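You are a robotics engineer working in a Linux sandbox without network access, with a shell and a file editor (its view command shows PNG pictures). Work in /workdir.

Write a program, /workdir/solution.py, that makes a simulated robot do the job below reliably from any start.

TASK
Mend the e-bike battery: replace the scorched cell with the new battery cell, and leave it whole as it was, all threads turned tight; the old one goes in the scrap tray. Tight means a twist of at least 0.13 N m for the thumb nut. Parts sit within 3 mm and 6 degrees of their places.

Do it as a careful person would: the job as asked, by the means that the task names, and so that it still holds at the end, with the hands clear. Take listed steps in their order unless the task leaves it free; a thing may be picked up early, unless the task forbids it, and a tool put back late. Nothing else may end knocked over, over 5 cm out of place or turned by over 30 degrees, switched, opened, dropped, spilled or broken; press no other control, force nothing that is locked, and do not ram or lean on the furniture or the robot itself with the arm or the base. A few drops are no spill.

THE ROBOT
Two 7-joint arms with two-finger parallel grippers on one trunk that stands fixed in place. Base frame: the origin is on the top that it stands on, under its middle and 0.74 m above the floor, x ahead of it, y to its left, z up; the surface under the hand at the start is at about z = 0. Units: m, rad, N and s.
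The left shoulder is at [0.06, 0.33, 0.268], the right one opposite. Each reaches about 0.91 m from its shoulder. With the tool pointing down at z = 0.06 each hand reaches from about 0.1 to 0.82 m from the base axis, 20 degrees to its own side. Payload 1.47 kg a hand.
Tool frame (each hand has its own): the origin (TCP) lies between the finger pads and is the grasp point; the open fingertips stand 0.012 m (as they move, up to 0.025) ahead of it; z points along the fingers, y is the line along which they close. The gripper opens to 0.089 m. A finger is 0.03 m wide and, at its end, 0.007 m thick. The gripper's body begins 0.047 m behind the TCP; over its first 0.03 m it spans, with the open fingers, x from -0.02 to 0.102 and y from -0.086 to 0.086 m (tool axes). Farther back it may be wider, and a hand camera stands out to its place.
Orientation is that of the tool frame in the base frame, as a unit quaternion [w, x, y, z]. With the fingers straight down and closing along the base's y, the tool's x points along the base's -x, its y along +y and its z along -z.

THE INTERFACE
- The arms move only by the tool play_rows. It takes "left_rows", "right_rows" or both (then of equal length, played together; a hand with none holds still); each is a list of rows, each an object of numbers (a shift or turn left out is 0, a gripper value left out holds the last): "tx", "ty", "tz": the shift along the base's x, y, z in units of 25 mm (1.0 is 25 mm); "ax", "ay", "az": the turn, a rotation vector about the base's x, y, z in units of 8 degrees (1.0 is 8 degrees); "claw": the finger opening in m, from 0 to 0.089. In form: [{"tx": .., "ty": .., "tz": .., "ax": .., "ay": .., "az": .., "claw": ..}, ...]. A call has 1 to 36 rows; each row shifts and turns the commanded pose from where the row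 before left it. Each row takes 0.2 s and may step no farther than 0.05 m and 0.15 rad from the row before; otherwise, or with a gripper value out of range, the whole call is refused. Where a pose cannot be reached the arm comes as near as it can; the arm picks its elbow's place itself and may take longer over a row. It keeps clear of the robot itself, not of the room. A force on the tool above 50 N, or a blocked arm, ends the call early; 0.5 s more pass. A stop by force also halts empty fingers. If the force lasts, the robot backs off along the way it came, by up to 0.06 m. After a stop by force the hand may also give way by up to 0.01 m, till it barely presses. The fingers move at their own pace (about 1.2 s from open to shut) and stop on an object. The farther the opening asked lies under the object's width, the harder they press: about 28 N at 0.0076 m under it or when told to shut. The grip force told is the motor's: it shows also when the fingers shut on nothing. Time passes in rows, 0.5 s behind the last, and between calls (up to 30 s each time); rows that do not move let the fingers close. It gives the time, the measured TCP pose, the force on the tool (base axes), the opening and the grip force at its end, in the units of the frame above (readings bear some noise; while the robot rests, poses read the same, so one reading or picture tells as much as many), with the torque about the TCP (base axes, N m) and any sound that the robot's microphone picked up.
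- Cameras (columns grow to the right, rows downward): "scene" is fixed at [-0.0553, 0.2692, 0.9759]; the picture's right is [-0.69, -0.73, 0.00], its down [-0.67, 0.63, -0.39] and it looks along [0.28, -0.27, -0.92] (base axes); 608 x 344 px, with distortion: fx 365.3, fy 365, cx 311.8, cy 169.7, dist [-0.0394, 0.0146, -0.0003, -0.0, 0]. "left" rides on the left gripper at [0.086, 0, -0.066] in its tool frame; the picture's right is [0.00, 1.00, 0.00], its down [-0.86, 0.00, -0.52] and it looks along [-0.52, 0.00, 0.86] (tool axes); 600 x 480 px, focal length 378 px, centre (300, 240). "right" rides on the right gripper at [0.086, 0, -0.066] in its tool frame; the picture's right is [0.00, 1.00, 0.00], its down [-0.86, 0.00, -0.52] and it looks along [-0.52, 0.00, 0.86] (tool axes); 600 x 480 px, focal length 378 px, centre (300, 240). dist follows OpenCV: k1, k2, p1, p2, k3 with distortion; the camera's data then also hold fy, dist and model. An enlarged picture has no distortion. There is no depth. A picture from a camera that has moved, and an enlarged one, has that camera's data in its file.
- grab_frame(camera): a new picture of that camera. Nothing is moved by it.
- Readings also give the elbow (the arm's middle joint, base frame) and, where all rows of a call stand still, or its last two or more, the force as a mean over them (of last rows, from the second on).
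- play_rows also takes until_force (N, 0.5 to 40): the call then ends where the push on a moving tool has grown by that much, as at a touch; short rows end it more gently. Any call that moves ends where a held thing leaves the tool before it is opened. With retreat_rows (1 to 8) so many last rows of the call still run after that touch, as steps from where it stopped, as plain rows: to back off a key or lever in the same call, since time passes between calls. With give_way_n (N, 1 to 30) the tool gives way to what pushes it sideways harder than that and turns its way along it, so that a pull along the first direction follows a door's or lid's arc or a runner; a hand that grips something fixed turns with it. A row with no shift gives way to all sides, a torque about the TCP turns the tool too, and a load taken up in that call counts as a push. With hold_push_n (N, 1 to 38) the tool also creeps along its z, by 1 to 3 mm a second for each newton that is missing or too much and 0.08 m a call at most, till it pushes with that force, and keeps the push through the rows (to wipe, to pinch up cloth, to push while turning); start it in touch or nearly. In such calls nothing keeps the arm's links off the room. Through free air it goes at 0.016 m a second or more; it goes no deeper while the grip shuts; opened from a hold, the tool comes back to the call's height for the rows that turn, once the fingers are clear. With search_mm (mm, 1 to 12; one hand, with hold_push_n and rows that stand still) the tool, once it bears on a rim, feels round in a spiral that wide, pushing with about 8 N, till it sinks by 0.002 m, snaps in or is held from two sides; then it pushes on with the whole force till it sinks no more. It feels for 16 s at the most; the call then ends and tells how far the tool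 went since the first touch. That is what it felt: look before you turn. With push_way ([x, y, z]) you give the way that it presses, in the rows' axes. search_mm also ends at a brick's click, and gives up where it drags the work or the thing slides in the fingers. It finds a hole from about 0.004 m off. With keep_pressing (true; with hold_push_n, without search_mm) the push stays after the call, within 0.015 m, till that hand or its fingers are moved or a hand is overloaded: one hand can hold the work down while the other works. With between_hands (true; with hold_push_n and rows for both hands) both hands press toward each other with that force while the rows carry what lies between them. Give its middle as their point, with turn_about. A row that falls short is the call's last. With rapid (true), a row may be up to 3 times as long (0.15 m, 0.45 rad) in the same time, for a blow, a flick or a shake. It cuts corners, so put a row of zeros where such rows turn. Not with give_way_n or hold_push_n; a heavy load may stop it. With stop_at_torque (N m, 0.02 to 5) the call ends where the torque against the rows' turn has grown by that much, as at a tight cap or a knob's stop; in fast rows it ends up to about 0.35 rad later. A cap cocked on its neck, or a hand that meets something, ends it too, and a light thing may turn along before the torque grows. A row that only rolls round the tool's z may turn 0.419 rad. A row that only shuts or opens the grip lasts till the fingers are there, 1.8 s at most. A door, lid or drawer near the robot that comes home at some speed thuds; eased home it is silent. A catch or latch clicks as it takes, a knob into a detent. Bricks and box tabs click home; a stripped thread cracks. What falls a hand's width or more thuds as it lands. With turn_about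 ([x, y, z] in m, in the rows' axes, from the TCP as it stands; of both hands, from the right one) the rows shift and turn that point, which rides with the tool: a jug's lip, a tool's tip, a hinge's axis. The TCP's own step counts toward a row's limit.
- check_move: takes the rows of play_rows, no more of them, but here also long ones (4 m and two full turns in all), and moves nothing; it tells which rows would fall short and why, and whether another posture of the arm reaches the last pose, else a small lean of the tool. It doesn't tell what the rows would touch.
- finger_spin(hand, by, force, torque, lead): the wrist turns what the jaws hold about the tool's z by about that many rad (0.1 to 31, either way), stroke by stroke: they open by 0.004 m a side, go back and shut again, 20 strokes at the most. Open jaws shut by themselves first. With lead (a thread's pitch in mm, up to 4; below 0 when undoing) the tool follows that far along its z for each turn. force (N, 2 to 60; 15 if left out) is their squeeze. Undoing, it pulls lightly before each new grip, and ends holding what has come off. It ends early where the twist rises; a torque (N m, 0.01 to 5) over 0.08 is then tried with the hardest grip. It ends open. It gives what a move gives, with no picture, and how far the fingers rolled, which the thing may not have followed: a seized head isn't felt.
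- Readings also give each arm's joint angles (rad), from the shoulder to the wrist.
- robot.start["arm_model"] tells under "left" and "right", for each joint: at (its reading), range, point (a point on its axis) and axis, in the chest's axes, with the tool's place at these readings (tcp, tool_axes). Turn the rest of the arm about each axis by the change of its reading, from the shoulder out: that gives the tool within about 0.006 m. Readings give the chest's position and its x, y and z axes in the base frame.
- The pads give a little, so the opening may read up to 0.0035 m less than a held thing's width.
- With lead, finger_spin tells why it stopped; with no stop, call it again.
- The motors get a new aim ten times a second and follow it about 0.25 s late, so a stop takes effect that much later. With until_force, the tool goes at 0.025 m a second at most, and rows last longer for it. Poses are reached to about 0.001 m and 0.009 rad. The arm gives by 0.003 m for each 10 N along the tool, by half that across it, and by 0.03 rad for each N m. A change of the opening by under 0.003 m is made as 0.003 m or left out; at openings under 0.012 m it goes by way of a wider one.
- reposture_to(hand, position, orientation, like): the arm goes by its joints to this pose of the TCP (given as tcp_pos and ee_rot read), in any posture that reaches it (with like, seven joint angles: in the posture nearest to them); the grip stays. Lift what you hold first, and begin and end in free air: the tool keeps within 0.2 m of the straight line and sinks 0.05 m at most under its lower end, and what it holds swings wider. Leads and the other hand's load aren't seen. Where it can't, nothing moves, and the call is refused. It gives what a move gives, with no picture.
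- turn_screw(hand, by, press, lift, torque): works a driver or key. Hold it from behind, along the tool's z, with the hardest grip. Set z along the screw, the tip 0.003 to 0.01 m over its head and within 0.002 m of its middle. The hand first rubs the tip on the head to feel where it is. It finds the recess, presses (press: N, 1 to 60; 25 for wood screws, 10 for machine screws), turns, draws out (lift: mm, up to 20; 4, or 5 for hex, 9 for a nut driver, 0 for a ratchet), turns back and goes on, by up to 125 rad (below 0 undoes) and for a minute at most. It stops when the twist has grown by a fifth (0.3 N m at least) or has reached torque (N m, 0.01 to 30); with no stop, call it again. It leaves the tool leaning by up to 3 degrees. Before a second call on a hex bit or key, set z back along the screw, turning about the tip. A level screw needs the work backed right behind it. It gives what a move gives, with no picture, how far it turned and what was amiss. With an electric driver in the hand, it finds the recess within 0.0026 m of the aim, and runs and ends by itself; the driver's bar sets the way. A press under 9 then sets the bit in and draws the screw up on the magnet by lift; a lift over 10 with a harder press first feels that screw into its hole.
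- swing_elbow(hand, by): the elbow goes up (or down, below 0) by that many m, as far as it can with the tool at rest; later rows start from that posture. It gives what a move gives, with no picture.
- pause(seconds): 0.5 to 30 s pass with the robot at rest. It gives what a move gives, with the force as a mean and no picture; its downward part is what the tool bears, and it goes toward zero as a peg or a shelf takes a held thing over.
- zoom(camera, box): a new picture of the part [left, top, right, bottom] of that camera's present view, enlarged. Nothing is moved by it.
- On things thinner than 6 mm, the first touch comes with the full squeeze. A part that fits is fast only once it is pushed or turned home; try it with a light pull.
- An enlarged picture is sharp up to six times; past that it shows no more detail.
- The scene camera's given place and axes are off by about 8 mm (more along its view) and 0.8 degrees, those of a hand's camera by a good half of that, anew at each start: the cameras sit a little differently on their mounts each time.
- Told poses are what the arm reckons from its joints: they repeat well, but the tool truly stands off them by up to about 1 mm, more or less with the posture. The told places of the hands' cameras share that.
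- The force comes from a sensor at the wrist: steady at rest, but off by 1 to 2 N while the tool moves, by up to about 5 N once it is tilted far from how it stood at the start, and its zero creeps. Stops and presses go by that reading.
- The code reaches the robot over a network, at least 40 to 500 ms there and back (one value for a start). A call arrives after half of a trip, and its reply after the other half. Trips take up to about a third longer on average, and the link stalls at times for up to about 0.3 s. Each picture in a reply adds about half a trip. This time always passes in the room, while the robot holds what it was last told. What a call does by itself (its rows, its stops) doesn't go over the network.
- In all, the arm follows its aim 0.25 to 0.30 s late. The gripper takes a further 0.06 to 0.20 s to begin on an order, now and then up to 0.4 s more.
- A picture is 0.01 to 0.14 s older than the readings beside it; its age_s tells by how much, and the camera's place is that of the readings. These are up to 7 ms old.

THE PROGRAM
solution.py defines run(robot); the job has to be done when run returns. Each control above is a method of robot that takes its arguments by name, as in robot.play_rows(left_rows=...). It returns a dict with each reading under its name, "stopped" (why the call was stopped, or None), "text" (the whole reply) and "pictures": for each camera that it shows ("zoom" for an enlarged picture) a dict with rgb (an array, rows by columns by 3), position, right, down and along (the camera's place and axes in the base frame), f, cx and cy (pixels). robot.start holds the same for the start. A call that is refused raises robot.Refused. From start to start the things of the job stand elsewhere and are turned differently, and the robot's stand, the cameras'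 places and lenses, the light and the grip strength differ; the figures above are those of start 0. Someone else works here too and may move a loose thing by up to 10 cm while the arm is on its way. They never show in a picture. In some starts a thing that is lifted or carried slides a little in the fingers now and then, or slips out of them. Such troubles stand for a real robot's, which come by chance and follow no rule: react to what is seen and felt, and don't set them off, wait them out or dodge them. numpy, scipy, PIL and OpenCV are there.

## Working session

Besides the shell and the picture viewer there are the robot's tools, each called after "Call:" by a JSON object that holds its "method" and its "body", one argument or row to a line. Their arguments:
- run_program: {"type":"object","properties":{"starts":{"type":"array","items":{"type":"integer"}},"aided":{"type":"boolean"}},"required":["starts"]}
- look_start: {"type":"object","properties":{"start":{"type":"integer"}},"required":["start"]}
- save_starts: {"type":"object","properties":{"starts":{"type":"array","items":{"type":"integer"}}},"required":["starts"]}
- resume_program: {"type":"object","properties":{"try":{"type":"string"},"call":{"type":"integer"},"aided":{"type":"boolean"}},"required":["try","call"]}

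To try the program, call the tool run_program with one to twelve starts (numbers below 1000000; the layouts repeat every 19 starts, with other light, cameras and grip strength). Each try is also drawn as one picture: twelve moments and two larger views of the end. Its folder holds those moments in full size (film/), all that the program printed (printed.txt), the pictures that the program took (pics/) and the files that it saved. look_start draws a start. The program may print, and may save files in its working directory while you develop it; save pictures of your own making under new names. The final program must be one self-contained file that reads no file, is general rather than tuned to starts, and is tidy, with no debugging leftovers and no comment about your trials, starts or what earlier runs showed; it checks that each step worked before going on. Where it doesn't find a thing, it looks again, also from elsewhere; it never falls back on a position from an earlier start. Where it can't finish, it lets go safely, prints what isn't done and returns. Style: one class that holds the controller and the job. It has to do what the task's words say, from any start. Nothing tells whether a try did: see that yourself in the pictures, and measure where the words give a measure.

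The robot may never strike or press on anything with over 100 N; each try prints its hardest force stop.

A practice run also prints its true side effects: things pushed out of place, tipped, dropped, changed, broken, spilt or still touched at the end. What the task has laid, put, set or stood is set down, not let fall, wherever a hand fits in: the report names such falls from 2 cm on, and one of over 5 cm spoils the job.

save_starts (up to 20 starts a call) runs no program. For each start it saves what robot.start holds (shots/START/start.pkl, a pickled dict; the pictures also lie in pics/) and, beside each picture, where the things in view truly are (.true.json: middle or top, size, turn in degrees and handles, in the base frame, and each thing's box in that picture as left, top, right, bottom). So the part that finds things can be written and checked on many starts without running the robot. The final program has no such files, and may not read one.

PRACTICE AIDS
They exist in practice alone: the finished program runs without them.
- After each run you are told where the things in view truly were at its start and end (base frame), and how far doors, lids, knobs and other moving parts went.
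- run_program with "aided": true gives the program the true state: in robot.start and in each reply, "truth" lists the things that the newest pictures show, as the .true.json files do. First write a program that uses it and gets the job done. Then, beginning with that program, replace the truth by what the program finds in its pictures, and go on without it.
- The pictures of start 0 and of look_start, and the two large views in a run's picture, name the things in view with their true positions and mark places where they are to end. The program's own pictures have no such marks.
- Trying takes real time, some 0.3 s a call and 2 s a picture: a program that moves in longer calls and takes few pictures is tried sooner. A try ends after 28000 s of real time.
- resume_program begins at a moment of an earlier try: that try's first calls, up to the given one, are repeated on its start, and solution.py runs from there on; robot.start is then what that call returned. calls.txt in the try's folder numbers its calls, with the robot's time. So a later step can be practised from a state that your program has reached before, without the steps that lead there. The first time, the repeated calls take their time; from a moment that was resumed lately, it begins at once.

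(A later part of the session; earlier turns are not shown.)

Call:
{"method": "run_program", "body": {
  "starts": [1,2,3,4,5,6,7,13,19,38,20,39],
  "aided": true
}}

```text
start 1: the program ran to its end; ended at 51 s after 21 calls; force stops 0; side effects: none; picture: runs/005_start1/film.png
truly, at the start (base frame, m): battery cell middle [0.413, 0.312, 0.035], turned 170.0 degrees; battery cover middle [0.275, 0.03, 0.06], turned -90.0 degrees; pack scrap top [0.148, -0.179, 0.004], turned -97.0 degrees; battery leaflet middle [0.585, 0.021, 0.133], turned -100.0 degrees; scrap tray middle [0.148, -0.179, 0.013], turned -97.0 degrees
truly, at the end (base frame, m): 
0.002] F [0.3, 0.0, -2.1] M [0.0, 0.06, -0.02] w 0.0559 27.0 stop None J [0.942, -0.668, -0.628, 2.475, -0.391, 1.255, -2.59]
move t 26.5 left [0.3058, 0.0488, 0.3995] [0.002, 0.001, 1.0, 0.001] F [-0.2, 0.1, -0.4] M [-0.02, -0.03, -0.01] w 0.0888 0.0 stop None J [1.222, -0.342, -0.286, 1.876, -0.098, 1.595, -2.194]
move t 28.1 left [0.2743, 0.0503, 0.2806] [0.085, -0.001, 0.996, -0.001] F [-0.4, 0.2, -0.3] M [-0.04, -0.05, -0.01] w 0.0888 0.0 stop None J [1.229, -0.518, -0.185, 2.389, -0.258, 1.19, -1.99]
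move t 29.8 left [0.305, 0.0497, 0.3994] [0.001, 0.002, 1.0, -0.001] F [-0.2, 0.2, -0.4] M [-0.02, -0.02, -0.01] w 0.0888 0.0 stop None J [1.229, -0.349, -0.291, 1.881, -0.098, 1.593, -2.194]
move t 34.4 left [0.3733, 0.4695, 0.3988] [-0.002, 0.0, 1.0, 0.003] F [-0.1, 0.2, -0.2] M [-0.03, -0.01, 0.01] w 0.0888 0.1 stop stopped in row 16 (left hand): the arm was blocked (forearm on something outside); the commanded pose is now the measured one J [0.995, -0.838, -0.792, 1.911, -0.586, 1.848, -2.922]
move t 36.6 right [0.2746, -0.0695, 0.2398] [0.001, 0.0, 1.0, 0.0] F [0.3, 0.5, -1.8] M [-0.06, 0.03, -0.02] w 0.0559 27.8 stop None J [1.171, -0.476, -0.253, 2.445, -0.127, 1.164, -2.145]
move t 40.0 right [0.2751, -0.0694, 0.2205] [-0.001, 0.707, 0.708, -0.002] F [0.3, -0.2, -1.8] M [0.03, 0.04, 0.0] w 0.0559 27.3 stop None J [0.895, -0.44, -0.014, 2.485, -0.005, 1.098, -0.688]
move t 41.4 right [0.2749, 0.0301, 0.2] [-0.001, 0.707, 0.707, 0.002] F [0.3, -0.1, -1.7] M [0.03, 0.06, 0.01] w 0.0559 27.6 stop None J [0.941, -0.138, 0.089, 2.278, 0.014, 0.998, -0.55]
move t 42.2 right [0.2753, 0.0302, 0.1903] [-0.001, 0.708, 0.707, 0.002] F [0.5, 0.0, -1.8] M [0.0, 0.07, -0.01] w 0.0559 27.8 stop None J [0.939, -0.126, 0.091, 2.293, 0.014, 0.969, -0.548]
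move t 47.4 right [0.275, 0.0306, 0.0914] [-0.001, 0.708, 0.707, 0.001] F [-0.1, -0.1, -0.6] M [0.18, 0.05, 0.04] w 0.0559 27.1 stop stopped in row 23 (right hand): the force on the tool changed by as much as was asked; the commanded pose now lies on the row's line, as far along as the tool got J [0.925, 0.058, 0.106, 2.412, -0.007, 0.672, -0.532]
claw t 48.8 right [0.2755, 0.0297, 0.0915] [0.004, 0.708, 0.706, 0.0] F [0.2, -0.2, -0.2] M [0.03, 0.03, 0.0] w 0.0888 0.1 stop None J [0.927, 0.058, 0.106, 2.409, -0.019, 0.677, -0.522]
move t 50.8 right [0.2747, 0.029, 0.3002] [0.0, 0.707, 0.707, -0.001] F [0.5, -0.2, -0.3] M [0.03, 0.08, -0.01] w 0.0888 0.1 stop None J [0.901, -0.206, 0.119, 2.049, 0.026, 1.3, -0.56]

start 2: the program ran to its end; ended at 53 s after 21 calls; force stops 0; side effects: none; picture: runs/005_start2/film.png
truly, at the start (base frame, m): battery cell middle [0.12, -0.036, 0.035], turned -123.0 degrees; battery cover middle [0.275, 0.03, 0.06], turned -90.0 degrees; pack scrap top [0.164, -0.206, 0.004], turned -72.0 degrees; battery leaflet middle [0.512, -0.03, 0.133], turned -79.0 degrees; cell block middle [0.275, 0.36, 0.011], turned -90.0 degrees; scrap tray middle [0.164, -0.206, 0.013], turned -72.0 degrees
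truly, at the end (base frame, m): battery cell middle [0.12, -0.036, 0.035], turned -123.0 degrees; battery cover middle [0.275, 0.03, 0.061], turned -90.0 degrees; pack scrap top [0.164, -0.206, 0.004], turned -72.0 degrees; battery leaflet middle [0.512, -0.03, 0.133], turned -79.0 degrees; scrap tray middle [0.164, -0.206, 0.013], turned -72.0 degrees; cell block middle [0.275, 0.36, 0.011], turned -90.0 degrees
.3749, -0.271, 0.2414] [0.001, 0.002, 1.0, 0.003] F [0.0, -0.1, 0.4] M [0.02, 0.0, 0.0] w 0.0 22.7 stop None J [0.876, -0.644, -0.578, 2.478, -0.351, 1.241, -2.627]
move t 28.2 left [0.3039, 0.0498, 0.4007] [0.002, 0.002, 1.0, -0.001] F [0.1, 0.2, -0.2] M [-0.04, 0.02, 0.0] w 0.0888 0.1 stop None J [1.271, -0.354, -0.321, 1.878, -0.112, 1.597, -2.18]
move t 29.9 left [0.2752, 0.0499, 0.2795] [0.086, -0.002, 0.996, 0.0] F [-0.4, 0.7, -0.4] M [-0.1, -0.06, -0.02] w 0.0888 0.1 stop None J [1.265, -0.518, -0.216, 2.388, -0.279, 1.19, -1.97]
move t 32.1 left [0.3058, 0.0501, 0.4001] [0.002, 0.001, 1.0, 0.001] F [0.1, 0.1, 0.0] M [-0.04, 0.01, 0.0] w 0.0888 0.1 stop None J [1.265, -0.351, -0.319, 1.876, -0.112, 1.597, -2.182]
move t 36.0 left [0.3731, 0.4649, 0.3998] [-0.002, 0.001, 1.0, 0.002] F [0.3, 0.3, 0.0] M [-0.05, 0.03, 0.0] w 0.0888 0.1 stop stopped in row 16 (left hand): the arm was blocked (forearm on something outside); the commanded pose is now the measured one J [1.051, -0.878, -0.792, 1.906, -0.613, 1.88, -2.875]
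move t 38.4 right [0.2749, -0.0698, 0.2406] [0.002, -0.002, 1.0, 0.0] F [0.0, -0.2, 0.2] M [0.04, 0.0, 0.01] w 0.0 22.4 stop None J [1.105, -0.473, -0.194, 2.445, -0.099, 1.162, -2.175]
move t 42.0 right [0.2757, -0.0707, 0.2191] [-0.001, 0.708, 0.706, 0.0] F [-0.2, 0.0, 0.3] M [0.0, -0.02, 0.0] w 0.0 22.5 stop None J [0.799, -0.443, 0.07, 2.492, 0.035, 1.093, -0.721]
move t 43.6 right [0.2741, 0.0306, 0.2001] [0.0, 0.708, 0.706, -0.001] F [0.0, -0.1, 0.2] M [0.01, 0.0, -0.01] w 0.0 22.0 stop None J [0.841, -0.134, 0.187, 2.271, 0.031, 1.007, -0.559]
move t 44.6 right [0.2756, 0.0302, 0.1902] [-0.001, 0.704, 0.71, 0.001] F [-0.2, 0.0, 0.5] M [0.0, -0.03, 0.0] w 0.0 22.3 stop None J [0.84, -0.124, 0.187, 2.29, 0.03, 0.974, -0.571]
move t 48.3 right [0.2756, 0.0298, 0.1321] [-0.001, 0.708, 0.707, 0.0] F [-0.8, -0.8, 2.0] M [0.0, -0.03, 0.0] w 0.0 21.9 stop stopped in row 15 (right hand): the force on the tool changed by as much as was asked; the commanded pose now lies on the row's line, as far along as the tool got J [0.833, -0.03, 0.197, 2.372, 0.01, 0.798, -0.548]
claw t 50.4 right [0.2753, 0.0299, 0.1317] [-0.001, 0.708, 0.707, 0.0] F [-0.1, -0.1, 0.3] M [0.01, -0.01, 0.0] w 0.0883 0.1 stop None J [0.833, -0.03, 0.197, 2.374, 0.01, 0.796, -0.546]
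move t 52.4 right [0.2753, 0.0292, 0.3003] [-0.002, 0.708, 0.707, 0.001] F [-0.3, -0.2, 0.2] M [0.03, -0.05, -0.01] w 0.0883 0.0 stop None J [0.815, -0.209, 0.194, 2.051, 0.044, 1.295, -0.576]

start 3: the program ran to its end; ended at 50 s after 21 calls; force stops 0; side effects: none; picture: runs/005_start3/film.png
truly, at the start (base frame, m): battery cell middle [0.136, 0.144, 0.035], turned -12.0 degrees; battery cover middle [0.275, 0.13, 0.06], turned -90.0 degrees; pack scrap top [0.337, -0.177, 0.004], turned -66.0 degrees; battery leaflet middle [0.462, 0.264, 0.133], turned -89.0 degrees; cell block middle [0.275, 0.46, 0.011], turned -90.0 degrees; scrap tray middle [0.337, -0.177, 0.013], turned -66.0 degrees
truly, at the end (base frame, m): 
62 27.9 stop None J [0.789, -0.159, 0.234, 2.232, 0.038, 1.065, -2.143]
move t 21.2 right [0.3753, -0.1708, 0.2404] [-0.002, -0.001, 1.0, 0.002] F [0.1, 0.2, -1.9] M [-0.03, 0.02, 0.0] w 0.0562 27.0 stop None J [0.639, -0.405, -0.154, 2.396, -0.061, 1.15, -2.623]
move t 24.6 left [0.3055, 0.1507, 0.3998] [0.0, -0.001, 1.0, 0.001] F [0.0, 0.0, 0.2] M [0.0, -0.01, -0.01] w 0.0889 0.1 stop None J [-1.016, -1.131, 0.686, 1.963, 0.712, 2.075, 2.859]
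move t 26.3 left [0.275, 0.1499, 0.2803] [0.089, 0.003, 0.996, 0.0] F [0.0, 0.2, 0.2] M [-0.03, 0.01, -0.01] w 0.0889 0.0 stop None J [-0.675, -1.489, 0.735, 2.498, 0.848, 1.785, 2.922]
move t 28.7 left [0.3053, 0.1506, 0.3995] [-0.001, -0.001, 1.0, 0.0] F [-0.1, -0.1, -0.1] M [0.01, -0.01, -0.01] w 0.0889 0.2 stop None J [-1.014, -1.129, 0.686, 1.963, 0.712, 2.075, 2.861]
move t 31.8 left [0.3791, 0.4996, 0.3993] [-0.001, -0.001, 1.0, -0.002] F [-0.1, -0.2, -0.1] M [0.04, -0.01, 0.0] w 0.0889 0.1 stop None J [-1.367, -0.482, 0.628, 1.897, 0.278, 1.648, 2.368]
move t 34.2 right [0.2749, 0.0309, 0.24] [0.001, 0.0, 1.0, 0.0] F [0.3, 0.1, -1.7] M [0.01, 0.04, -0.01] w 0.0562 27.5 stop None J [0.838, -0.175, 0.187, 2.192, 0.033, 1.121, -2.135]
move t 37.8 right [0.2759, 0.0296, 0.2204] [0.001, 0.706, 0.708, -0.001] F [-0.2, 0.2, -1.6] M [-0.03, -0.04, 0.0] w 0.0562 26.9 stop None J [0.702, -0.162, 0.312, 2.231, 0.056, 1.068, -0.59]
move t 39.5 right [0.2745, 0.13, 0.1995] [-0.002, 0.708, 0.706, 0.001] F [0.3, 0.2, -1.8] M [-0.01, 0.06, 0.0] w 0.0562 27.0 stop None J [0.763, 0.161, 0.393, 1.944, -0.066, 1.047, -0.386]
move t 40.5 right [0.275, 0.1297, 0.1905] [0.001, 0.708, 0.706, -0.001] F [-0.2, -0.4, -1.6] M [0.06, -0.03, 0.0] w 0.0562 27.2 stop None J [0.764, 0.175, 0.391, 1.955, -0.079, 1.028, -0.377]
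move t 46.1 right [0.2752, 0.1295, 0.0849] [-0.002, 0.706, 0.708, 0.0] F [-0.1, -0.4, -1.1] M [-0.08, 0.06, -0.18] w 0.0562 26.9 stop stopped in row 23 (right hand): the force on the tool changed by as much as was asked; the commanded pose now lies on the row's line, as far along as the tool got J [0.78, 0.339, 0.367, 2.075, -0.169, 0.756, -0.321]
claw t 47.6 right [0.2752, 0.1296, 0.085] [-0.002, 0.706, 0.708, 0.001] F [0.1, 0.2, 0.1] M [-0.02, 0.01, -0.01] w 0.0889 0.1 stop None J [0.78, 0.339, 0.367, 2.073, -0.169, 0.754, -0.321]
move t 50.0 right [0.2751, 0.1299, 0.3002] [0.001, 0.706, 0.708, -0.001] F [-0.1, 0.3, 0.0] M [-0.07, 0.0, 0.0] w 0.0889 0.1 stop None J [0.738, 0.106, 0.421, 1.716, -0.045, 1.328, -0.405]

start 4: the program ran to its end; ended at 46 s after 21 calls; force stops 0; side effects: none; picture: runs/005_start4/film.png
truly, at the start (base frame, m): battery cell middle [0.4, 0.373, 0.035], turned 24.0 degrees; battery cover middle [0.225, 0.18, 0.06], turned -90.0 degrees; pack scrap top [0.341, -0.077, 0.004], turned -94.0 degrees; battery leaflet middle [0.507, 0.091, 0.133], turned -92.0 degrees; scrap tray middle [0.341, -0.077, 0.013], turned -94.0 degrees; cell block middle [0.225, 0.51, 0.011], turned -90.0 degrees
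truly, at the end (base frame, m): 
[0.01, -0.05, 0.01] w 0.056 26.6 stop None J [1.009, -0.084, 0.176, 2.159, 0.017, 1.065, -1.965]
move t 19.6 right [0.3252, -0.1206, 0.2394] [0.0, 0.001, 1.0, 0.001] F [0.0, -0.2, -1.8] M [0.01, -0.01, 0.0] w 0.056 27.2 stop None J [0.862, -0.466, -0.171, 2.445, -0.082, 1.157, -2.398]
move t 22.5 left [0.255, 0.199, 0.3996] [0.001, 0.0, 1.0, 0.002] F [-0.1, 0.0, -0.2] M [0.01, -0.02, -0.01] w 0.089 0.1 stop None J [-0.871, -1.176, 0.532, 2.11, 0.562, 2.075, 2.791]
move t 24.1 left [0.2247, 0.2001, 0.2802] [0.087, 0.0, 0.996, -0.004] F [0.0, 0.0, -0.1] M [0.01, 0.0, 0.0] w 0.089 0.1 stop None J [-0.686, -1.663, 0.55, 2.62, 0.723, 1.939, 2.796]
move t 25.8 left [0.2551, 0.2007, 0.4015] [0.002, 0.001, 1.0, 0.002] F [-0.1, 0.2, -0.1] M [-0.02, -0.02, -0.01] w 0.089 0.0 stop None J [-0.86, -1.166, 0.527, 2.107, 0.553, 2.068, 2.794]
move t 28.6 left [0.3811, 0.5, 0.3995] [-0.002, 0.002, 1.0, -0.001] F [0.2, -0.4, 0.1] M [0.06, 0.01, 0.0] w 0.089 0.1 stop None J [-1.166, -0.422, 0.504, 1.895, 0.197, 1.623, 2.449]
move t 30.9 right [0.2244, 0.0811, 0.2403] [0.002, -0.003, 1.0, -0.002] F [0.1, 0.0, -1.8] M [0.02, 0.01, 0.01] w 0.056 27.7 stop None J [1.044, -0.096, 0.143, 2.11, 0.01, 1.127, -1.963]
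move t 34.3 right [0.2248, 0.0792, 0.2189] [0.002, 0.707, 0.707, 0.004] F [0.2, 0.1, -1.8] M [-0.02, 0.01, 0.01] w 0.056 26.9 stop None J [0.951, -0.091, 0.234, 2.168, 0.017, 1.054, -0.396]
move t 35.7 right [0.2254, 0.1794, 0.1996] [-0.002, 0.707, 0.708, -0.001] F [0.1, -0.2, -1.9] M [0.02, -0.01, 0.01] w 0.056 27.3 stop None J [1.0, 0.25, 0.281, 1.82, -0.072, 1.082, -0.265]
move t 36.5 right [0.2251, 0.1803, 0.1907] [-0.002, 0.707, 0.708, -0.001] F [0.1, -0.5, -1.7] M [0.06, 0.01, 0.01] w 0.056 27.3 stop None J [1.0, 0.262, 0.281, 1.833, -0.077, 1.058, -0.262]
move t 41.9 right [0.2251, 0.1801, 0.0862] [0.001, 0.707, 0.707, 0.002] F [0.2, -0.6, -1.1] M [0.06, 0.03, 0.02] w 0.056 27.9 stop stopped in row 23 (right hand): the force on the tool changed by as much as was asked; the commanded pose now lies on the row's line, as far along as the tool got J [1.059, 0.405, 0.215, 1.951, -0.122, 0.794, -0.227]
claw t 43.4 right [0.2251, 0.1801, 0.0862] [0.001, 0.707, 0.707, 0.001] F [0.1, -0.6, 0.2] M [0.08, 0.01, 0.0] w 0.089 0.1 stop None J [1.059, 0.405, 0.215, 1.951, -0.122, 0.796, -0.227]
move t 45.6 right [0.2248, 0.1799, 0.2991] [0.001, 0.707, 0.707, 0.002] F [0.0, -0.4, -0.2] M [0.05, 0.0, 0.0] w 0.089 0.1 stop None J [1.023, 0.201, 0.267, 1.599, -0.058, 1.347, -0.272]

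start 5: the program ran to its end; ended at 47 s after 21 calls; force stops 0; side effects: none; picture: runs/005_start5/film.png
truly, at the start (base frame, m): battery cell middle [0.366, 0.053, 0.035], turned 165.0 degrees; battery cover middle [0.275, 0.18, 0.06], turned -90.0 degrees; pack scrap top [0.294, -0.145, 0.004], turned -90.0 degrees; battery leaflet middle [0.556, 0.299, 0.133], turned -71.0 degrees; cell block middle [0.275, 0.51, 0.011], turned -90.0 degrees; scrap tray middle [0.294, -0.145, 0.013], turned -90.0 degrees
truly, at the end (base frame, m): 
27.2 stop None J [0.873, -0.014, 0.213, 2.075, 0.003, 1.08, -2.058]
move t 20.4 right [0.375, -0.1202, 0.2398] [-0.003, -0.001, 1.0, 0.002] F [0.3, 0.1, -2.0] M [-0.02, 0.03, 0.0] w 0.0559 27.5 stop None J [0.716, -0.314, -0.119, 2.323, -0.033, 1.131, -2.527]
move t 23.2 left [0.3052, 0.1998, 0.4006] [0.001, 0.0, 1.0, 0.002] F [0.1, -0.1, 0.0] M [0.01, 0.01, 0.0] w 0.0889 0.0 stop None J [1.351, -0.775, -0.48, 2.082, -0.339, 1.765, -2.213]
move t 24.8 left [0.2754, 0.2006, 0.2794] [0.086, -0.002, 0.996, -0.001] F [0.2, -0.1, -0.1] M [0.03, 0.03, 0.01] w 0.0889 0.2 stop None J [1.257, -1.058, -0.396, 2.627, -0.494, 1.456, -2.061]
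move t 26.7 left [0.3046, 0.1995, 0.4001] [0.002, 0.002, 1.0, -0.002] F [0.0, 0.1, -0.1] M [-0.02, 0.01, 0.0] w 0.0889 0.1 stop None J [1.354, -0.784, -0.478, 2.087, -0.339, 1.761, -2.211]
move t 29.7 left [0.3807, 0.5007, 0.3999] [-0.002, 0.002, 1.0, -0.002] F [0.1, -0.2, 0.1] M [0.02, 0.03, 0.0] w 0.0889 0.1 stop None J [1.246, -1.033, -0.834, 1.817, -0.78, 2.025, -2.82]
move t 31.9 right [0.2742, 0.0809, 0.2396] [0.003, -0.002, 1.0, 0.001] F [0.0, 0.2, -1.9] M [-0.03, 0.0, 0.01] w 0.0559 27.1 stop None J [0.906, -0.031, 0.185, 2.044, 0.0, 1.124, -2.054]
move t 35.4 right [0.2766, 0.0788, 0.2194] [-0.001, 0.708, 0.707, -0.001] F [0.1, 0.0, -1.8] M [0.0, 0.02, 0.01] w 0.0559 27.1 stop None J [0.862, -0.012, 0.218, 2.079, 0.005, 1.075, -0.49]
move t 37.0 right [0.2743, 0.1806, 0.2001] [-0.001, 0.707, 0.707, -0.001] F [0.0, 0.5, -2.2] M [-0.09, 0.0, 0.0] w 0.0559 27.3 stop None J [0.937, 0.312, 0.267, 1.735, -0.087, 1.108, -0.339]
move t 37.9 right [0.2757, 0.1787, 0.1899] [-0.001, 0.707, 0.707, 0.002] F [0.1, 0.2, -2.1] M [-0.03, 0.03, 0.0] w 0.0559 27.5 stop None J [0.935, 0.314, 0.265, 1.765, -0.093, 1.072, -0.337]
move t 43.0 right [0.2754, 0.1802, 0.086] [0.001, 0.708, 0.706, -0.001] F [0.0, -2.7, -0.3] M [-0.02, 0.08, -0.01] w 0.0559 27.2 stop stopped in row 22 (right hand): the force on the tool changed by as much as was asked; the commanded pose now lies on the row's line, as far along as the tool got J [0.986, 0.457, 0.204, 1.868, -0.122, 0.831, -0.314]
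claw t 44.5 right [0.2752, 0.1817, 0.0858] [0.001, 0.708, 0.706, -0.001] F [0.2, 0.0, -0.1] M [-0.01, 0.04, 0.0] w 0.0889 0.0 stop None J [0.988, 0.461, 0.204, 1.862, -0.124, 0.833, -0.312]
move t 46.7 right [0.2757, 0.1795, 0.3001] [0.0, 0.705, 0.709, 0.001] F [0.3, 0.4, -0.6] M [-0.07, 0.06, 0.0] w 0.0889 0.1 stop None J [0.955, 0.267, 0.257, 1.508, -0.068, 1.374, -0.361]

start 6: the program ran to its end; ended at 46 s after 21 calls; force stops 0; side effects: none; picture: runs/005_start6/film.png
truly, at the start (base frame, m): battery cell middle [0.073, 0.436, 0.035], turned -61.0 degrees; battery cover middle [0.225, 0.18, 0.06], turned -90.0 degrees; pack scrap top [0.165, -0.137, 0.004], turned -108.0 degrees; battery leaflet middle [0.509, 0.139, 0.133], turned -107.0 degrees; cell block middle [0.225, 0.51, 0.011], turned -90.0 degrees; scrap tray middle [0.165, -0.137, 0.013], turned -108.0 degrees
truly, at the end (base frame, m): 
M [-0.07, -0.02, 0.01] w 0.056 27.5 stop None J [0.956, -0.084, 0.223, 2.155, 0.026, 1.066, -1.976]
move t 20.0 right [0.3246, -0.1209, 0.239] [0.0, 0.0, 1.0, -0.001] F [-0.2, 0.4, -1.8] M [-0.07, -0.03, 0.0] w 0.056 27.1 stop None J [0.805, -0.463, -0.119, 2.447, -0.059, 1.155, -2.419]
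move t 22.9 left [0.2544, 0.1994, 0.4001] [0.001, 0.0, 1.0, 0.003] F [0.0, 0.0, -0.1] M [0.0, 0.0, 0.0] w 0.089 0.0 stop None J [-0.871, -1.175, 0.531, 2.107, 0.56, 2.077, 2.789]
move t 24.5 left [0.2251, 0.2, 0.2802] [0.085, 0.0, 0.996, -0.003] F [0.0, -0.1, 0.1] M [0.01, 0.0, 0.0] w 0.089 0.0 stop None J [-0.688, -1.662, 0.552, 2.618, 0.724, 1.939, 2.794]
move t 26.4 left [0.2551, 0.2008, 0.4002] [0.0, -0.001, 1.0, -0.002] F [0.0, 0.1, 0.0] M [-0.02, -0.02, 0.0] w 0.089 0.0 stop None J [-0.862, -1.164, 0.527, 2.11, 0.557, 2.07, 2.796]
move t 29.3 left [0.3813, 0.4997, 0.4004] [0.0, 0.001, 1.0, -0.001] F [0.1, -0.2, 0.4] M [0.03, 0.0, 0.0] w 0.089 0.0 stop None J [-1.162, -0.422, 0.499, 1.894, 0.199, 1.623, 2.45]
move t 31.5 right [0.2245, 0.0807, 0.24] [0.004, -0.003, 1.0, 0.0] F [-0.2, 0.1, -2.0] M [-0.02, -0.03, 0.01] w 0.056 27.6 stop None J [0.986, -0.099, 0.201, 2.115, 0.014, 1.122, -1.969]
move t 35.0 right [0.2252, 0.0797, 0.2203] [0.001, 0.708, 0.706, 0.002] F [-0.2, 0.1, -1.8] M [-0.01, -0.02, 0.0] w 0.056 27.4 stop None J [0.894, -0.089, 0.288, 2.159, 0.026, 1.065, -0.401]
move t 36.4 right [0.2249, 0.18, 0.2004] [-0.002, 0.707, 0.707, 0.001] F [-0.3, 0.5, -2.1] M [-0.04, -0.07, 0.01] w 0.056 27.3 stop None J [0.951, 0.251, 0.337, 1.824, -0.089, 1.077, -0.251]
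move t 37.3 right [0.225, 0.1791, 0.1897] [-0.003, 0.708, 0.706, 0.0] F [-1.0, 0.3, -1.9] M [-0.03, -0.14, 0.01] w 0.056 26.8 stop None J [0.949, 0.26, 0.337, 1.843, -0.094, 1.051, -0.248]
move t 42.5 right [0.2252, 0.1799, 0.085] [0.001, 0.707, 0.708, -0.001] F [-1.1, -0.1, 0.2] M [-0.04, -0.06, -0.14] w 0.056 27.7 stop stopped in row 22 (right hand): the force on the tool changed by as much as was asked; the commanded pose now lies on the row's line, as far along as the tool got J [1.0, 0.415, 0.278, 1.946, -0.155, 0.803, -0.209]
claw t 43.9 right [0.2252, 0.1799, 0.0849] [0.001, 0.707, 0.708, -0.001] F [-0.5, 0.3, 0.2] M [-0.05, -0.09, 0.02] w 0.089 0.1 stop None J [1.0, 0.415, 0.278, 1.946, -0.155, 0.803, -0.209]
move t 46.2 right [0.2243, 0.1788, 0.2997] [0.001, 0.707, 0.708, -0.002] F [-0.4, 0.5, -0.2] M [-0.07, -0.08, 0.01] w 0.089 0.0 stop None J [0.963, 0.206, 0.335, 1.593, -0.068, 1.358, -0.267]

start 7: the program ran to its end; ended at 51 s after 21 calls; force stops 0; side effects: none; picture: runs/005_start7/film.png
truly, at the start (base frame, m): battery cell middle [0.066, 0.16, 0.035], turned 60.0 degrees; battery cover middle [0.175, 0.13, 0.06], turned -90.0 degrees; pack scrap top [0.142, -0.151, 0.004], turned -112.0 degrees; battery leaflet middle [0.405, 0.244, 0.133], turned -73.0 degrees; cell block middle [0.175, 0.46, 0.011], turned -90.0 degrees
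truly, at the end (base frame, m): 
stop None J [0.988, -0.307, 0.255, 2.37, 0.087, 1.07, -1.955]
move t 21.1 right [0.2747, -0.1699, 0.2401] [-0.001, -0.001, 1.0, 0.003] F [-0.2, 0.4, -1.7] M [-0.07, -0.02, 0.01] w 0.0562 28.0 stop None J [0.827, -0.747, -0.155, 2.625, -0.105, 1.258, -2.398]
move t 24.6 left [0.2048, 0.1501, 0.4005] [0.002, 0.0, 1.0, 0.002] F [-0.2, 0.2, 0.0] M [-0.03, -0.03, 0.0] w 0.0889 0.1 stop None J [1.117, -0.791, -0.113, 2.182, -0.087, 1.749, -2.121]
move t 26.4 left [0.1749, 0.1505, 0.2794] [0.086, 0.0, 0.996, -0.004] F [-0.2, 0.2, 0.3] M [-0.02, -0.03, -0.01] w 0.0889 0.0 stop None J [1.121, -1.061, 0.033, 2.683, -0.124, 1.442, -1.991]
move t 28.3 left [0.2047, 0.1498, 0.3996] [0.0, 0.002, 1.0, 0.001] F [-0.1, 0.1, 0.0] M [-0.02, -0.02, 0.0] w 0.0889 0.1 stop None J [1.119, -0.791, -0.117, 2.183, -0.084, 1.747, -2.124]
move t 31.8 left [0.3801, 0.4998, 0.4] [-0.001, 0.001, 1.0, 0.0] F [-0.2, 0.2, 0.2] M [-0.02, -0.03, 0.0] w 0.0889 0.0 stop None J [1.121, -0.923, -0.853, 1.838, -0.695, 1.929, -2.909]
move t 35.0 right [0.1749, 0.0292, 0.2405] [0.0, 0.0, 1.0, -0.001] F [-0.2, -0.3, -1.7] M [0.01, -0.02, 0.01] w 0.0562 27.8 stop None J [1.025, -0.325, 0.215, 2.325, 0.073, 1.136, -1.944]
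move t 38.6 right [0.1748, 0.0306, 0.219] [0.001, 0.705, 0.71, -0.002] F [-0.2, 0.2, -1.7] M [-0.03, -0.03, 0.01] w 0.0562 26.9 stop None J [0.796, -0.323, 0.431, 2.365, 0.15, 1.08, -0.443]
move t 40.1 right [0.1752, 0.1307, 0.2005] [0.0, 0.708, 0.706, 0.003] F [-0.2, 0.1, -1.7] M [-0.01, -0.02, 0.01] w 0.0562 27.0 stop None J [0.796, 0.049, 0.539, 2.075, -0.033, 1.021, -0.218]
move t 41.0 right [0.1746, 0.1298, 0.1904] [0.001, 0.708, 0.707, -0.002] F [-0.4, 0.0, -1.8] M [-0.01, -0.06, 0.0] w 0.0562 27.3 stop None J [0.798, 0.066, 0.539, 2.084, -0.038, 1.005, -0.213]
move t 46.6 right [0.175, 0.1299, 0.085] [-0.001, 0.708, 0.707, -0.001] F [-0.2, 0.1, -1.5] M [-0.06, -0.05, 0.01] w 0.0562 27.1 stop stopped in row 23 (right hand): the force on the tool changed by as much as was asked; the commanded pose now lies on the row's line, as far along as the tool got J [0.826, 0.258, 0.508, 2.206, -0.183, 0.717, -0.112]
claw t 48.9 right [0.175, 0.1299, 0.085] [-0.002, 0.708, 0.707, -0.002] F [-0.3, 0.2, 0.1] M [-0.03, -0.05, 0.01] w 0.0889 0.1 stop None J [0.826, 0.258, 0.508, 2.206, -0.183, 0.717, -0.112]
move t 51.2 right [0.1742, 0.1304, 0.2995] [-0.001, 0.708, 0.706, 0.004] F [0.1, 0.1, -0.1] M [-0.03, 0.02, 0.01] w 0.0889 0.1 stop None J [0.771, -0.028, 0.55, 1.864, 0.01, 1.293, -0.25]

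start 13: the program ran to its end; ended at 47 s after 21 calls; force stops 0; side effects: none; picture: runs/005_start13/film.png
truly, at the start (base frame, m): battery cover middle [0.225, 0.18, 0.06], turned -90.0 degrees; pack scrap top [0.209, -0.077, 0.004], turned -110.0 degrees; battery leaflet middle [0.484, 0.25, 0.133], turned -82.0 degrees; scrap tray middle [0.209, -0.077, 0.013], turned -110.0 degrees; cell block middle [0.225, 0.51, 0.011], turned -90.0 degrees
truly, at the end (base frame, m): 
0559 27.6 stop None J [1.016, -0.079, 0.168, 2.152, 0.012, 1.07, -1.967]
move t 20.1 right [0.3248, -0.1197, 0.2399] [-0.002, -0.002, 1.0, 0.002] F [0.0, -0.2, -1.5] M [0.02, 0.0, 0.0] w 0.0559 27.0 stop None J [0.869, -0.464, -0.176, 2.443, -0.08, 1.159, -2.402]
move t 23.0 left [0.2551, 0.1994, 0.3997] [0.0, -0.001, 1.0, 0.002] F [0.4, 0.1, -0.1] M [-0.02, 0.05, 0.0] w 0.0889 0.0 stop None J [-0.878, -1.176, 0.532, 2.107, 0.562, 2.077, 2.787]
move t 24.6 left [0.226, 0.1997, 0.2803] [0.085, 0.002, 0.996, 0.0] F [0.1, 0.0, -0.1] M [0.0, 0.02, 0.0] w 0.0889 0.0 stop None J [-0.691, -1.662, 0.557, 2.615, 0.723, 1.937, 2.789]
move t 26.5 left [0.2553, 0.2012, 0.4006] [0.003, 0.002, 1.0, -0.002] F [0.2, 0.1, -0.3] M [-0.02, 0.03, 0.0] w 0.0889 0.0 stop None J [-0.862, -1.169, 0.524, 2.114, 0.559, 2.066, 2.789]
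move t 29.3 left [0.3799, 0.5002, 0.3998] [-0.001, -0.002, 1.0, -0.002] F [0.5, 0.1, -0.4] M [-0.01, 0.07, 0.0] w 0.0889 0.0 stop None J [-1.164, -0.424, 0.499, 1.897, 0.199, 1.625, 2.452]
move t 31.6 right [0.2246, 0.08, 0.2399] [0.001, -0.001, 1.0, 0.003] F [0.0, 0.0, -1.8] M [-0.01, -0.01, 0.0] w 0.0559 27.5 stop None J [1.049, -0.103, 0.134, 2.121, 0.014, 1.117, -1.965]
move t 35.1 right [0.2244, 0.0795, 0.2203] [-0.001, 0.708, 0.706, -0.002] F [-0.2, -0.1, -1.7] M [0.0, -0.03, 0.0] w 0.0559 27.0 stop None J [0.956, -0.084, 0.225, 2.154, 0.024, 1.072, -0.4]
move t 36.5 right [0.2249, 0.1802, 0.1999] [-0.001, 0.707, 0.707, -0.001] F [-0.2, -0.1, -1.9] M [0.0, -0.04, 0.01] w 0.0559 27.2 stop None J [1.009, 0.253, 0.274, 1.817, -0.073, 1.084, -0.262]
move t 37.5 right [0.2256, 0.1792, 0.1901] [-0.001, 0.708, 0.706, 0.003] F [0.0, 0.0, -2.0] M [-0.02, 0.02, 0.0] w 0.0559 27.4 stop None J [1.007, 0.255, 0.274, 1.843, -0.079, 1.049, -0.258]
move t 43.0 right [0.2252, 0.1799, 0.086] [-0.001, 0.708, 0.707, -0.002] F [-0.2, -0.2, -0.9] M [-0.04, -0.04, 0.0] w 0.0559 27.5 stop stopped in row 23 (right hand): the force on the tool changed by as much as was asked; the commanded pose now lies on the row's line, as far along as the tool got J [1.065, 0.407, 0.208, 1.948, -0.11, 0.801, -0.237]
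claw t 44.5 right [0.2251, 0.18, 0.086] [-0.001, 0.708, 0.707, -0.002] F [-0.1, 0.2, 0.3] M [-0.03, -0.02, 0.0] w 0.0889 0.2 stop None J [1.065, 0.407, 0.208, 1.946, -0.11, 0.801, -0.237]
move t 46.7 right [0.2257, 0.1793, 0.2994] [-0.001, 0.705, 0.71, 0.0] F [-0.1, 0.0, 0.0] M [-0.01, -0.03, 0.01] w 0.0889 0.0 stop None J [1.026, 0.201, 0.258, 1.597, -0.049, 1.349, -0.286]

start 19: the program ran to its end; ended at 53 s after 21 calls; force stops 0; side effects: none; picture: runs/005_start19/film.png
truly, at the start (base frame, m): battery cell middle [0.003, 0.233, 0.035], turned -59.0 degrees; battery cover middle [0.225, 0.08, 0.06], turned -90.0 degrees; pack scrap top [0.175, -0.213, 0.004], turned -69.0 degrees; battery leaflet middle [0.472, 0.137, 0.133], turned -101.0 degrees; cell block middle [0.225, 0.41, 0.011], turned -90.0 degrees; scrap tray middle [0.175, -0.213, 0.013], turned -69.0 degrees
truly, at the end (base frame, m): 
.6 stop None J [0.958, -0.398, 0.115, 2.454, 0.051, 1.082, -2.101]
move t 22.9 right [0.3247, -0.2198, 0.2396] [0.001, 0.0, 1.0, 0.001] F [0.1, 0.1, -2.1] M [-0.01, 0.02, 0.0] w 0.0559 26.9 stop None J [0.747, -0.691, -0.291, 2.578, -0.195, 1.237, -2.557]
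move t 26.5 left [0.2559, 0.1006, 0.4005] [-0.001, -0.004, 1.0, 0.001] F [-0.4, 0.0, 0.1] M [-0.02, -0.06, 0.0] w 0.0888 0.2 stop None J [1.223, -0.578, -0.234, 2.049, -0.126, 1.658, -2.119]
move t 28.4 left [0.2249, 0.1005, 0.2798] [0.086, 0.001, 0.996, -0.001] F [-0.4, -0.1, -0.2] M [0.01, -0.06, -0.01] w 0.0888 0.1 stop None J [1.22, -0.778, -0.113, 2.555, -0.244, 1.295, -1.95]
move t 30.6 left [0.255, 0.0998, 0.4004] [0.003, 0.004, 1.0, -0.002] F [-0.3, -0.6, 0.3] M [0.07, -0.03, 0.0] w 0.0888 0.1 stop None J [1.229, -0.583, -0.232, 2.056, -0.131, 1.651, -2.124]
move t 34.2 left [0.3793, 0.5004, 0.3996] [-0.001, -0.002, 1.0, 0.002] F [-0.3, -0.2, -0.1] M [0.03, -0.06, 0.01] w 0.0888 0.1 stop None J [1.11, -0.922, -0.85, 1.843, -0.693, 1.923, -2.906]
move t 36.8 right [0.2254, -0.0198, 0.2403] [0.0, 0.0, 1.0, 0.0] F [0.1, -0.3, -2.0] M [0.05, 0.02, 0.0] w 0.0559 27.4 stop None J [0.981, -0.412, 0.089, 2.405, 0.038, 1.147, -2.096]
move t 40.5 right [0.2258, -0.02, 0.219] [0.002, 0.706, 0.708, 0.0] F [0.2, 0.0, -1.9] M [0.01, 0.02, 0.01] w 0.0559 27.7 stop None J [0.71, -0.414, 0.339, 2.449, 0.147, 1.093, -0.621]
move t 42.1 right [0.2246, 0.0799, 0.2007] [0.001, 0.708, 0.706, 0.001] F [0.1, -0.4, -2.0] M [0.07, 0.02, 0.0] w 0.0559 27.1 stop None J [0.712, -0.072, 0.469, 2.194, 0.037, 1.011, -0.407]
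move t 43.2 right [0.2252, 0.0795, 0.1895] [0.001, 0.709, 0.705, 0.001] F [0.0, 0.0, -1.9] M [0.01, -0.01, 0.01] w 0.0559 27.1 stop None J [0.71, -0.056, 0.471, 2.211, 0.028, 0.977, -0.401]
move t 48.6 right [0.2254, 0.0806, 0.0861] [-0.001, 0.707, 0.707, 0.0] F [0.1, -0.2, -0.9] M [0.09, -0.02, 0.0] w 0.0559 26.8 stop stopped in row 22 (right hand): the force on the tool changed by as much as was asked; the commanded pose now lies on the row's line, as far along as the tool got J [0.721, 0.152, 0.466, 2.328, -0.105, 0.679, -0.305]
claw t 50.3 right [0.2251, 0.0794, 0.0863] [-0.005, 0.707, 0.707, -0.001] F [-0.1, -0.3, 0.0] M [0.05, -0.02, 0.0] w 0.0888 0.1 stop None J [0.716, 0.148, 0.468, 2.334, -0.089, 0.677, -0.321]
move t 52.7 right [0.2254, 0.0797, 0.2998] [0.003, 0.706, 0.708, -0.001] F [0.1, -0.2, -0.2] M [0.03, 0.01, -0.01] w 0.0888 0.1 stop None J [0.686, -0.138, 0.469, 1.967, 0.061, 1.302, -0.436]

start 38: the program ran to its end; ended at 51 s after 21 calls; force stops 0; side effects: none; picture: runs/005_start38/film.png
truly, at the start (base frame, m): battery cell middle [0.003, 0.233, 0.035], turned -59.0 degrees; battery cover middle [0.225, 0.08, 0.06], turned -90.0 degrees; battery leaflet middle [0.472, 0.137, 0.133], turned -101.0 degrees; cell block middle [0.225, 0.41, 0.011], turned -90.0 degrees; scrap tray middle [0.175, -0.213, 0.013], turned -69.0 degrees
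truly, at the end (base frame, m): 
op None J [1.707, -0.473, -0.559, 2.445, -0.276, 1.117, -1.817]
move t 22.2 right [0.3246, -0.2196, 0.2395] [0.0, 0.001, 1.0, 0.0] F [-0.4, 0.1, -1.8] M [-0.01, -0.06, 0.0] w 0.056 27.4 stop None J [1.349, -0.929, -0.724, 2.541, -0.567, 1.415, -2.178]
move t 25.8 left [0.2554, 0.0993, 0.4001] [-0.002, 0.002, 1.0, 0.002] F [-0.2, 0.0, -0.2] M [-0.01, -0.02, 0.01] w 0.0887 0.1 stop None J [1.297, -0.583, -0.278, 2.046, -0.15, 1.663, -2.096]
move t 27.5 left [0.2251, 0.1008, 0.2801] [0.086, -0.001, 0.996, -0.003] F [-0.1, 0.2, 0.0] M [-0.03, 0.0, 0.01] w 0.0887 0.1 stop None J [1.274, -0.785, -0.154, 2.553, -0.276, 1.302, -1.916]
move t 29.4 left [0.2547, 0.0992, 0.3997] [0.002, 0.001, 1.0, 0.0] F [-0.1, 0.0, -0.2] M [0.0, -0.01, 0.01] w 0.0887 0.1 stop None J [1.288, -0.588, -0.269, 2.054, -0.152, 1.656, -2.093]
move t 33.0 left [0.3813, 0.499, 0.4] [-0.002, 0.002, 1.0, 0.0] F [0.1, 0.0, -0.1] M [-0.01, 0.01, 0.0] w 0.0887 0.0 stop None J [1.171, -0.962, -0.848, 1.831, -0.728, 1.962, -2.875]
move t 35.4 right [0.2256, -0.0196, 0.2406] [0.0, -0.002, 1.0, 0.001] F [0.0, 0.3, -1.7] M [-0.04, -0.01, 0.01] w 0.056 27.9 stop None J [1.689, -0.483, -0.532, 2.398, -0.257, 1.178, -1.836]
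move t 38.9 right [0.2258, -0.0206, 0.2189] [-0.001, 0.705, 0.709, -0.001] F [-0.3, 0.1, -2.0] M [-0.01, -0.04, 0.0] w 0.056 27.2 stop None J [1.403, -0.41, -0.295, 2.45, -0.129, 1.091, -0.386]
move t 40.4 right [0.2241, 0.0811, 0.2002] [-0.001, 0.708, 0.706, 0.002] F [-0.2, 0.2, -1.9] M [-0.03, -0.03, -0.01] w 0.056 27.4 stop None J [1.447, -0.063, -0.251, 2.194, -0.019, 1.005, -0.363]
move t 41.4 right [0.2258, 0.0784, 0.1902] [0.0, 0.708, 0.706, -0.002] F [0.0, 0.2, -2.0] M [-0.03, 0.01, 0.01] w 0.056 27.8 stop None J [1.44, -0.051, -0.253, 2.21, -0.012, 0.986, -0.374]
move t 46.9 right [0.2251, 0.0808, 0.0856] [0.004, 0.707, 0.707, -0.001] F [-0.6, -1.1, -1.0] M [0.02, 0.01, 0.0] w 0.056 27.0 stop stopped in row 23 (right hand): the force on the tool changed by as much as was asked; the commanded pose now lies on the row's line, as far along as the tool got J [1.41, 0.141, -0.22, 2.325, 0.04, 0.684, -0.408]
claw t 48.4 right [0.2255, 0.0814, 0.0858] [0.004, 0.708, 0.706, -0.001] F [-0.2, 0.2, -0.1] M [-0.02, -0.03, 0.0] w 0.0887 0.0 stop None J [1.41, 0.145, -0.22, 2.321, 0.04, 0.684, -0.408]
move t 50.7 right [0.2244, 0.0793, 0.3002] [-0.001, 0.705, 0.71, 0.003] F [0.1, 0.0, -0.3] M [-0.01, 0.01, 0.0] w 0.0887 0.1 stop None J [1.367, -0.136, -0.166, 1.983, -0.024, 1.288, -0.37]

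start 20: the program ran to its end; ended at 52 s after 21 calls; force stops 0; side effects: none; picture: runs/005_start20/film.png
truly, at the start (base frame, m): battery cell middle [0.413, 0.312, 0.035], turned 170.0 degrees; battery cover middle [0.275, 0.03, 0.06], turned -90.0 degrees; pack scrap top [0.148, -0.179, 0.004], turned -97.0 degrees; battery leaflet middle [0.585, 0.021, 0.133], turned -100.0 degrees; scrap tray middle [0.148, -0.179, 0.013], turned -97.0 degrees; cell block middle [0.275, 0.36, 0.011], turned -90.0 degrees
truly, at the end (base frame, m): 
, 0.0] F [0.0, 0.1, -1.8] M [-0.01, -0.01, 0.0] w 0.0559 27.0 stop None J [0.97, -0.675, -0.649, 2.471, -0.407, 1.264, -2.578]
move t 26.4 left [0.3047, 0.0488, 0.4008] [0.001, -0.002, 1.0, -0.001] F [0.1, 0.0, -0.2] M [-0.01, 0.02, 0.0] w 0.0888 0.1 stop None J [1.229, -0.346, -0.29, 1.876, -0.098, 1.597, -2.185]
move t 28.0 left [0.2752, 0.0501, 0.2799] [0.085, -0.001, 0.996, -0.001] F [0.0, -0.3, -0.5] M [0.05, -0.01, 0.01] w 0.0888 0.0 stop None J [1.225, -0.517, -0.183, 2.389, -0.258, 1.185, -1.991]
move t 29.8 left [0.3049, 0.0503, 0.3991] [0.003, 0.002, 1.0, 0.001] F [0.2, -0.6, -0.4] M [0.08, 0.03, 0.0] w 0.0888 0.1 stop None J [1.222, -0.349, -0.284, 1.883, -0.101, 1.593, -2.194]
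move t 34.5 left [0.3737, 0.4643, 0.4007] [-0.002, 0.004, 1.0, 0.002] F [0.1, -0.1, -0.1] M [0.02, 0.02, 0.01] w 0.0888 0.0 stop stopped in row 16 (left hand): the arm was blocked (forearm on something outside); the commanded pose is now the measured one J [0.998, -0.833, -0.787, 1.908, -0.578, 1.85, -2.916]
move t 36.7 right [0.2745, -0.0692, 0.2399] [-0.001, -0.001, 1.0, -0.001] F [0.0, -0.1, -1.7] M [0.03, 0.0, 0.0] w 0.0559 27.2 stop None J [1.199, -0.478, -0.278, 2.442, -0.138, 1.168, -2.136]
move t 40.2 right [0.2754, -0.0713, 0.2205] [0.001, 0.706, 0.708, -0.001] F [-0.1, -0.3, -1.9] M [0.04, -0.01, 0.0] w 0.0559 27.3 stop None J [0.911, -0.445, -0.03, 2.491, -0.017, 1.098, -0.682]
move t 41.8 right [0.2742, 0.0296, 0.2001] [0.001, 0.707, 0.707, 0.001] F [0.0, -0.2, -2.1] M [0.03, 0.0, -0.01] w 0.0559 26.2 stop None J [0.958, -0.138, 0.073, 2.274, 0.01, 1.004, -0.546]
move t 42.6 right [0.275, 0.03, 0.1902] [0.001, 0.707, 0.707, 0.001] F [-0.2, -0.2, -1.7] M [0.03, -0.03, 0.0] w 0.0559 26.9 stop None J [0.956, -0.122, 0.075, 2.288, 0.009, 0.974, -0.545]
move t 48.1 right [0.2746, 0.0303, 0.0854] [-0.004, 0.707, 0.707, 0.001] F [-0.8, -0.3, -0.6] M [0.02, -0.02, 0.02] w 0.0559 27.4 stop stopped in row 23 (right hand): the force on the tool changed by as much as was asked; the commanded pose now lies on the row's line, as far along as the tool got J [0.939, 0.07, 0.091, 2.419, 0.0, 0.649, -0.541]
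claw t 49.5 right [0.2758, 0.0299, 0.0853] [-0.002, 0.71, 0.704, -0.003] F [0.0, -0.3, -0.2] M [0.04, 0.0, -0.01] w 0.0888 0.1 stop None J [0.939, 0.075, 0.089, 2.41, -0.002, 0.661, -0.532]
move t 52.0 right [0.2745, 0.0297, 0.2997] [0.0, 0.707, 0.707, 0.002] F [-0.4, 0.0, -0.5] M [0.0, -0.04, -0.02] w 0.0888 0.0 stop None J [0.911, -0.208, 0.11, 2.054, 0.023, 1.29, -0.557]

start 39: the program ran to its end; ended at 57 s after 21 calls; force stops 0; side effects: none; picture: runs/005_start39/film.png
truly, at the start (base frame, m): battery cell middle [0.413, 0.312, 0.035], turned 170.0 degrees; battery cover middle [0.275, 0.03, 0.06], turned -90.0 degrees; pack scrap top [0.148, -0.179, 0.004], turned -97.0 degrees; battery leaflet middle [0.585, 0.021, 0.133], turned -100.0 degrees; scrap tray middle [0.148, -0.179, 0.013], turned -97.0 degrees; cell block middle [0.275, 0.36, 0.011], turned -90.0 degrees
truly, at the end (base frame, m): 
.0, -0.002] F [-0.2, 0.6, -1.6] M [-0.1, -0.04, 0.0] w 0.0559 27.2 stop None J [0.911, -0.648, -0.6, 2.475, -0.37, 1.246, -2.609]
move t 28.3 left [0.3045, 0.0491, 0.3993] [-0.001, 0.002, 1.0, 0.001] F [0.0, 0.1, 0.2] M [-0.02, 0.0, -0.01] w 0.0888 0.0 stop None J [1.218, -0.342, -0.283, 1.878, -0.094, 1.597, -2.196]
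move t 30.2 left [0.275, 0.0512, 0.2799] [0.088, -0.001, 0.996, -0.002] F [0.7, 0.2, -0.2] M [-0.05, 0.07, -0.01] w 0.0888 0.1 stop None J [1.216, -0.522, -0.176, 2.396, -0.258, 1.182, -1.991]
move t 32.6 left [0.3053, 0.0501, 0.3991] [0.001, -0.003, 1.0, 0.001] F [0.4, 0.0, -0.1] M [0.0, 0.05, 0.0] w 0.0888 0.0 stop None J [1.215, -0.346, -0.281, 1.88, -0.096, 1.595, -2.19]
move t 36.6 left [0.3742, 0.4655, 0.4007] [-0.004, 0.003, 1.0, 0.001] F [-0.1, 0.0, 0.0] M [0.0, -0.01, 0.0] w 0.0888 0.1 stop stopped in row 16 (left hand): the arm was blocked (forearm on something outside); the commanded pose is now the measured one J [1.059, -0.874, -0.798, 1.897, -0.613, 1.885, -2.88]
move t 39.9 right [0.2759, -0.0703, 0.2401] [0.0, -0.002, 1.0, -0.001] F [-0.1, 0.9, -2.2] M [-0.13, -0.02, -0.01] w 0.0559 27.2 stop None J [1.136, -0.469, -0.225, 2.442, -0.112, 1.164, -2.166]
move t 44.2 right [0.2743, -0.07, 0.2202] [0.001, 0.708, 0.706, -0.001] F [-0.2, 0.4, -2.1] M [-0.05, -0.03, 0.0] w 0.0559 27.7 stop None J [0.831, -0.445, 0.047, 2.491, 0.019, 1.098, -0.703]
move t 45.8 right [0.2749, 0.0305, 0.2005] [0.001, 0.708, 0.706, 0.001] F [-0.3, 0.7, -1.8] M [-0.08, -0.07, 0.0] w 0.0559 28.0 stop None J [0.871, -0.136, 0.159, 2.272, 0.024, 1.004, -0.552]
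move t 46.8 right [0.2749, 0.0293, 0.1899] [0.0, 0.705, 0.709, 0.0] F [-0.4, 0.8, -2.3] M [-0.12, -0.06, 0.0] w 0.0559 27.6 stop None J [0.869, -0.126, 0.159, 2.292, 0.023, 0.972, -0.562]
move t 52.3 right [0.2752, 0.0297, 0.085] [-0.001, 0.708, 0.706, -0.001] F [0.1, 0.0, -0.9] M [-0.12, 0.1, 0.02] w 0.0559 27.7 stop stopped in row 22 (right hand): the force on the tool changed by as much as was asked; the commanded pose now lies on the row's line, as far along as the tool got J [0.859, 0.073, 0.173, 2.416, -0.019, 0.654, -0.522]
claw t 53.9 right [0.2752, 0.0296, 0.0849] [-0.001, 0.708, 0.706, 0.0] F [-0.2, 0.9, -0.2] M [-0.13, -0.03, 0.0] w 0.0888 0.0 stop None J [0.857, 0.073, 0.173, 2.416, -0.017, 0.653, -0.524]
move t 56.4 right [0.2746, 0.029, 0.2998] [-0.001, 0.708, 0.706, 0.0] F [-0.2, 0.6, -0.7] M [-0.09, -0.03, 0.0] w 0.0888 0.0 stop None J [0.833, -0.209, 0.178, 2.054, 0.042, 1.295, -0.571]
```

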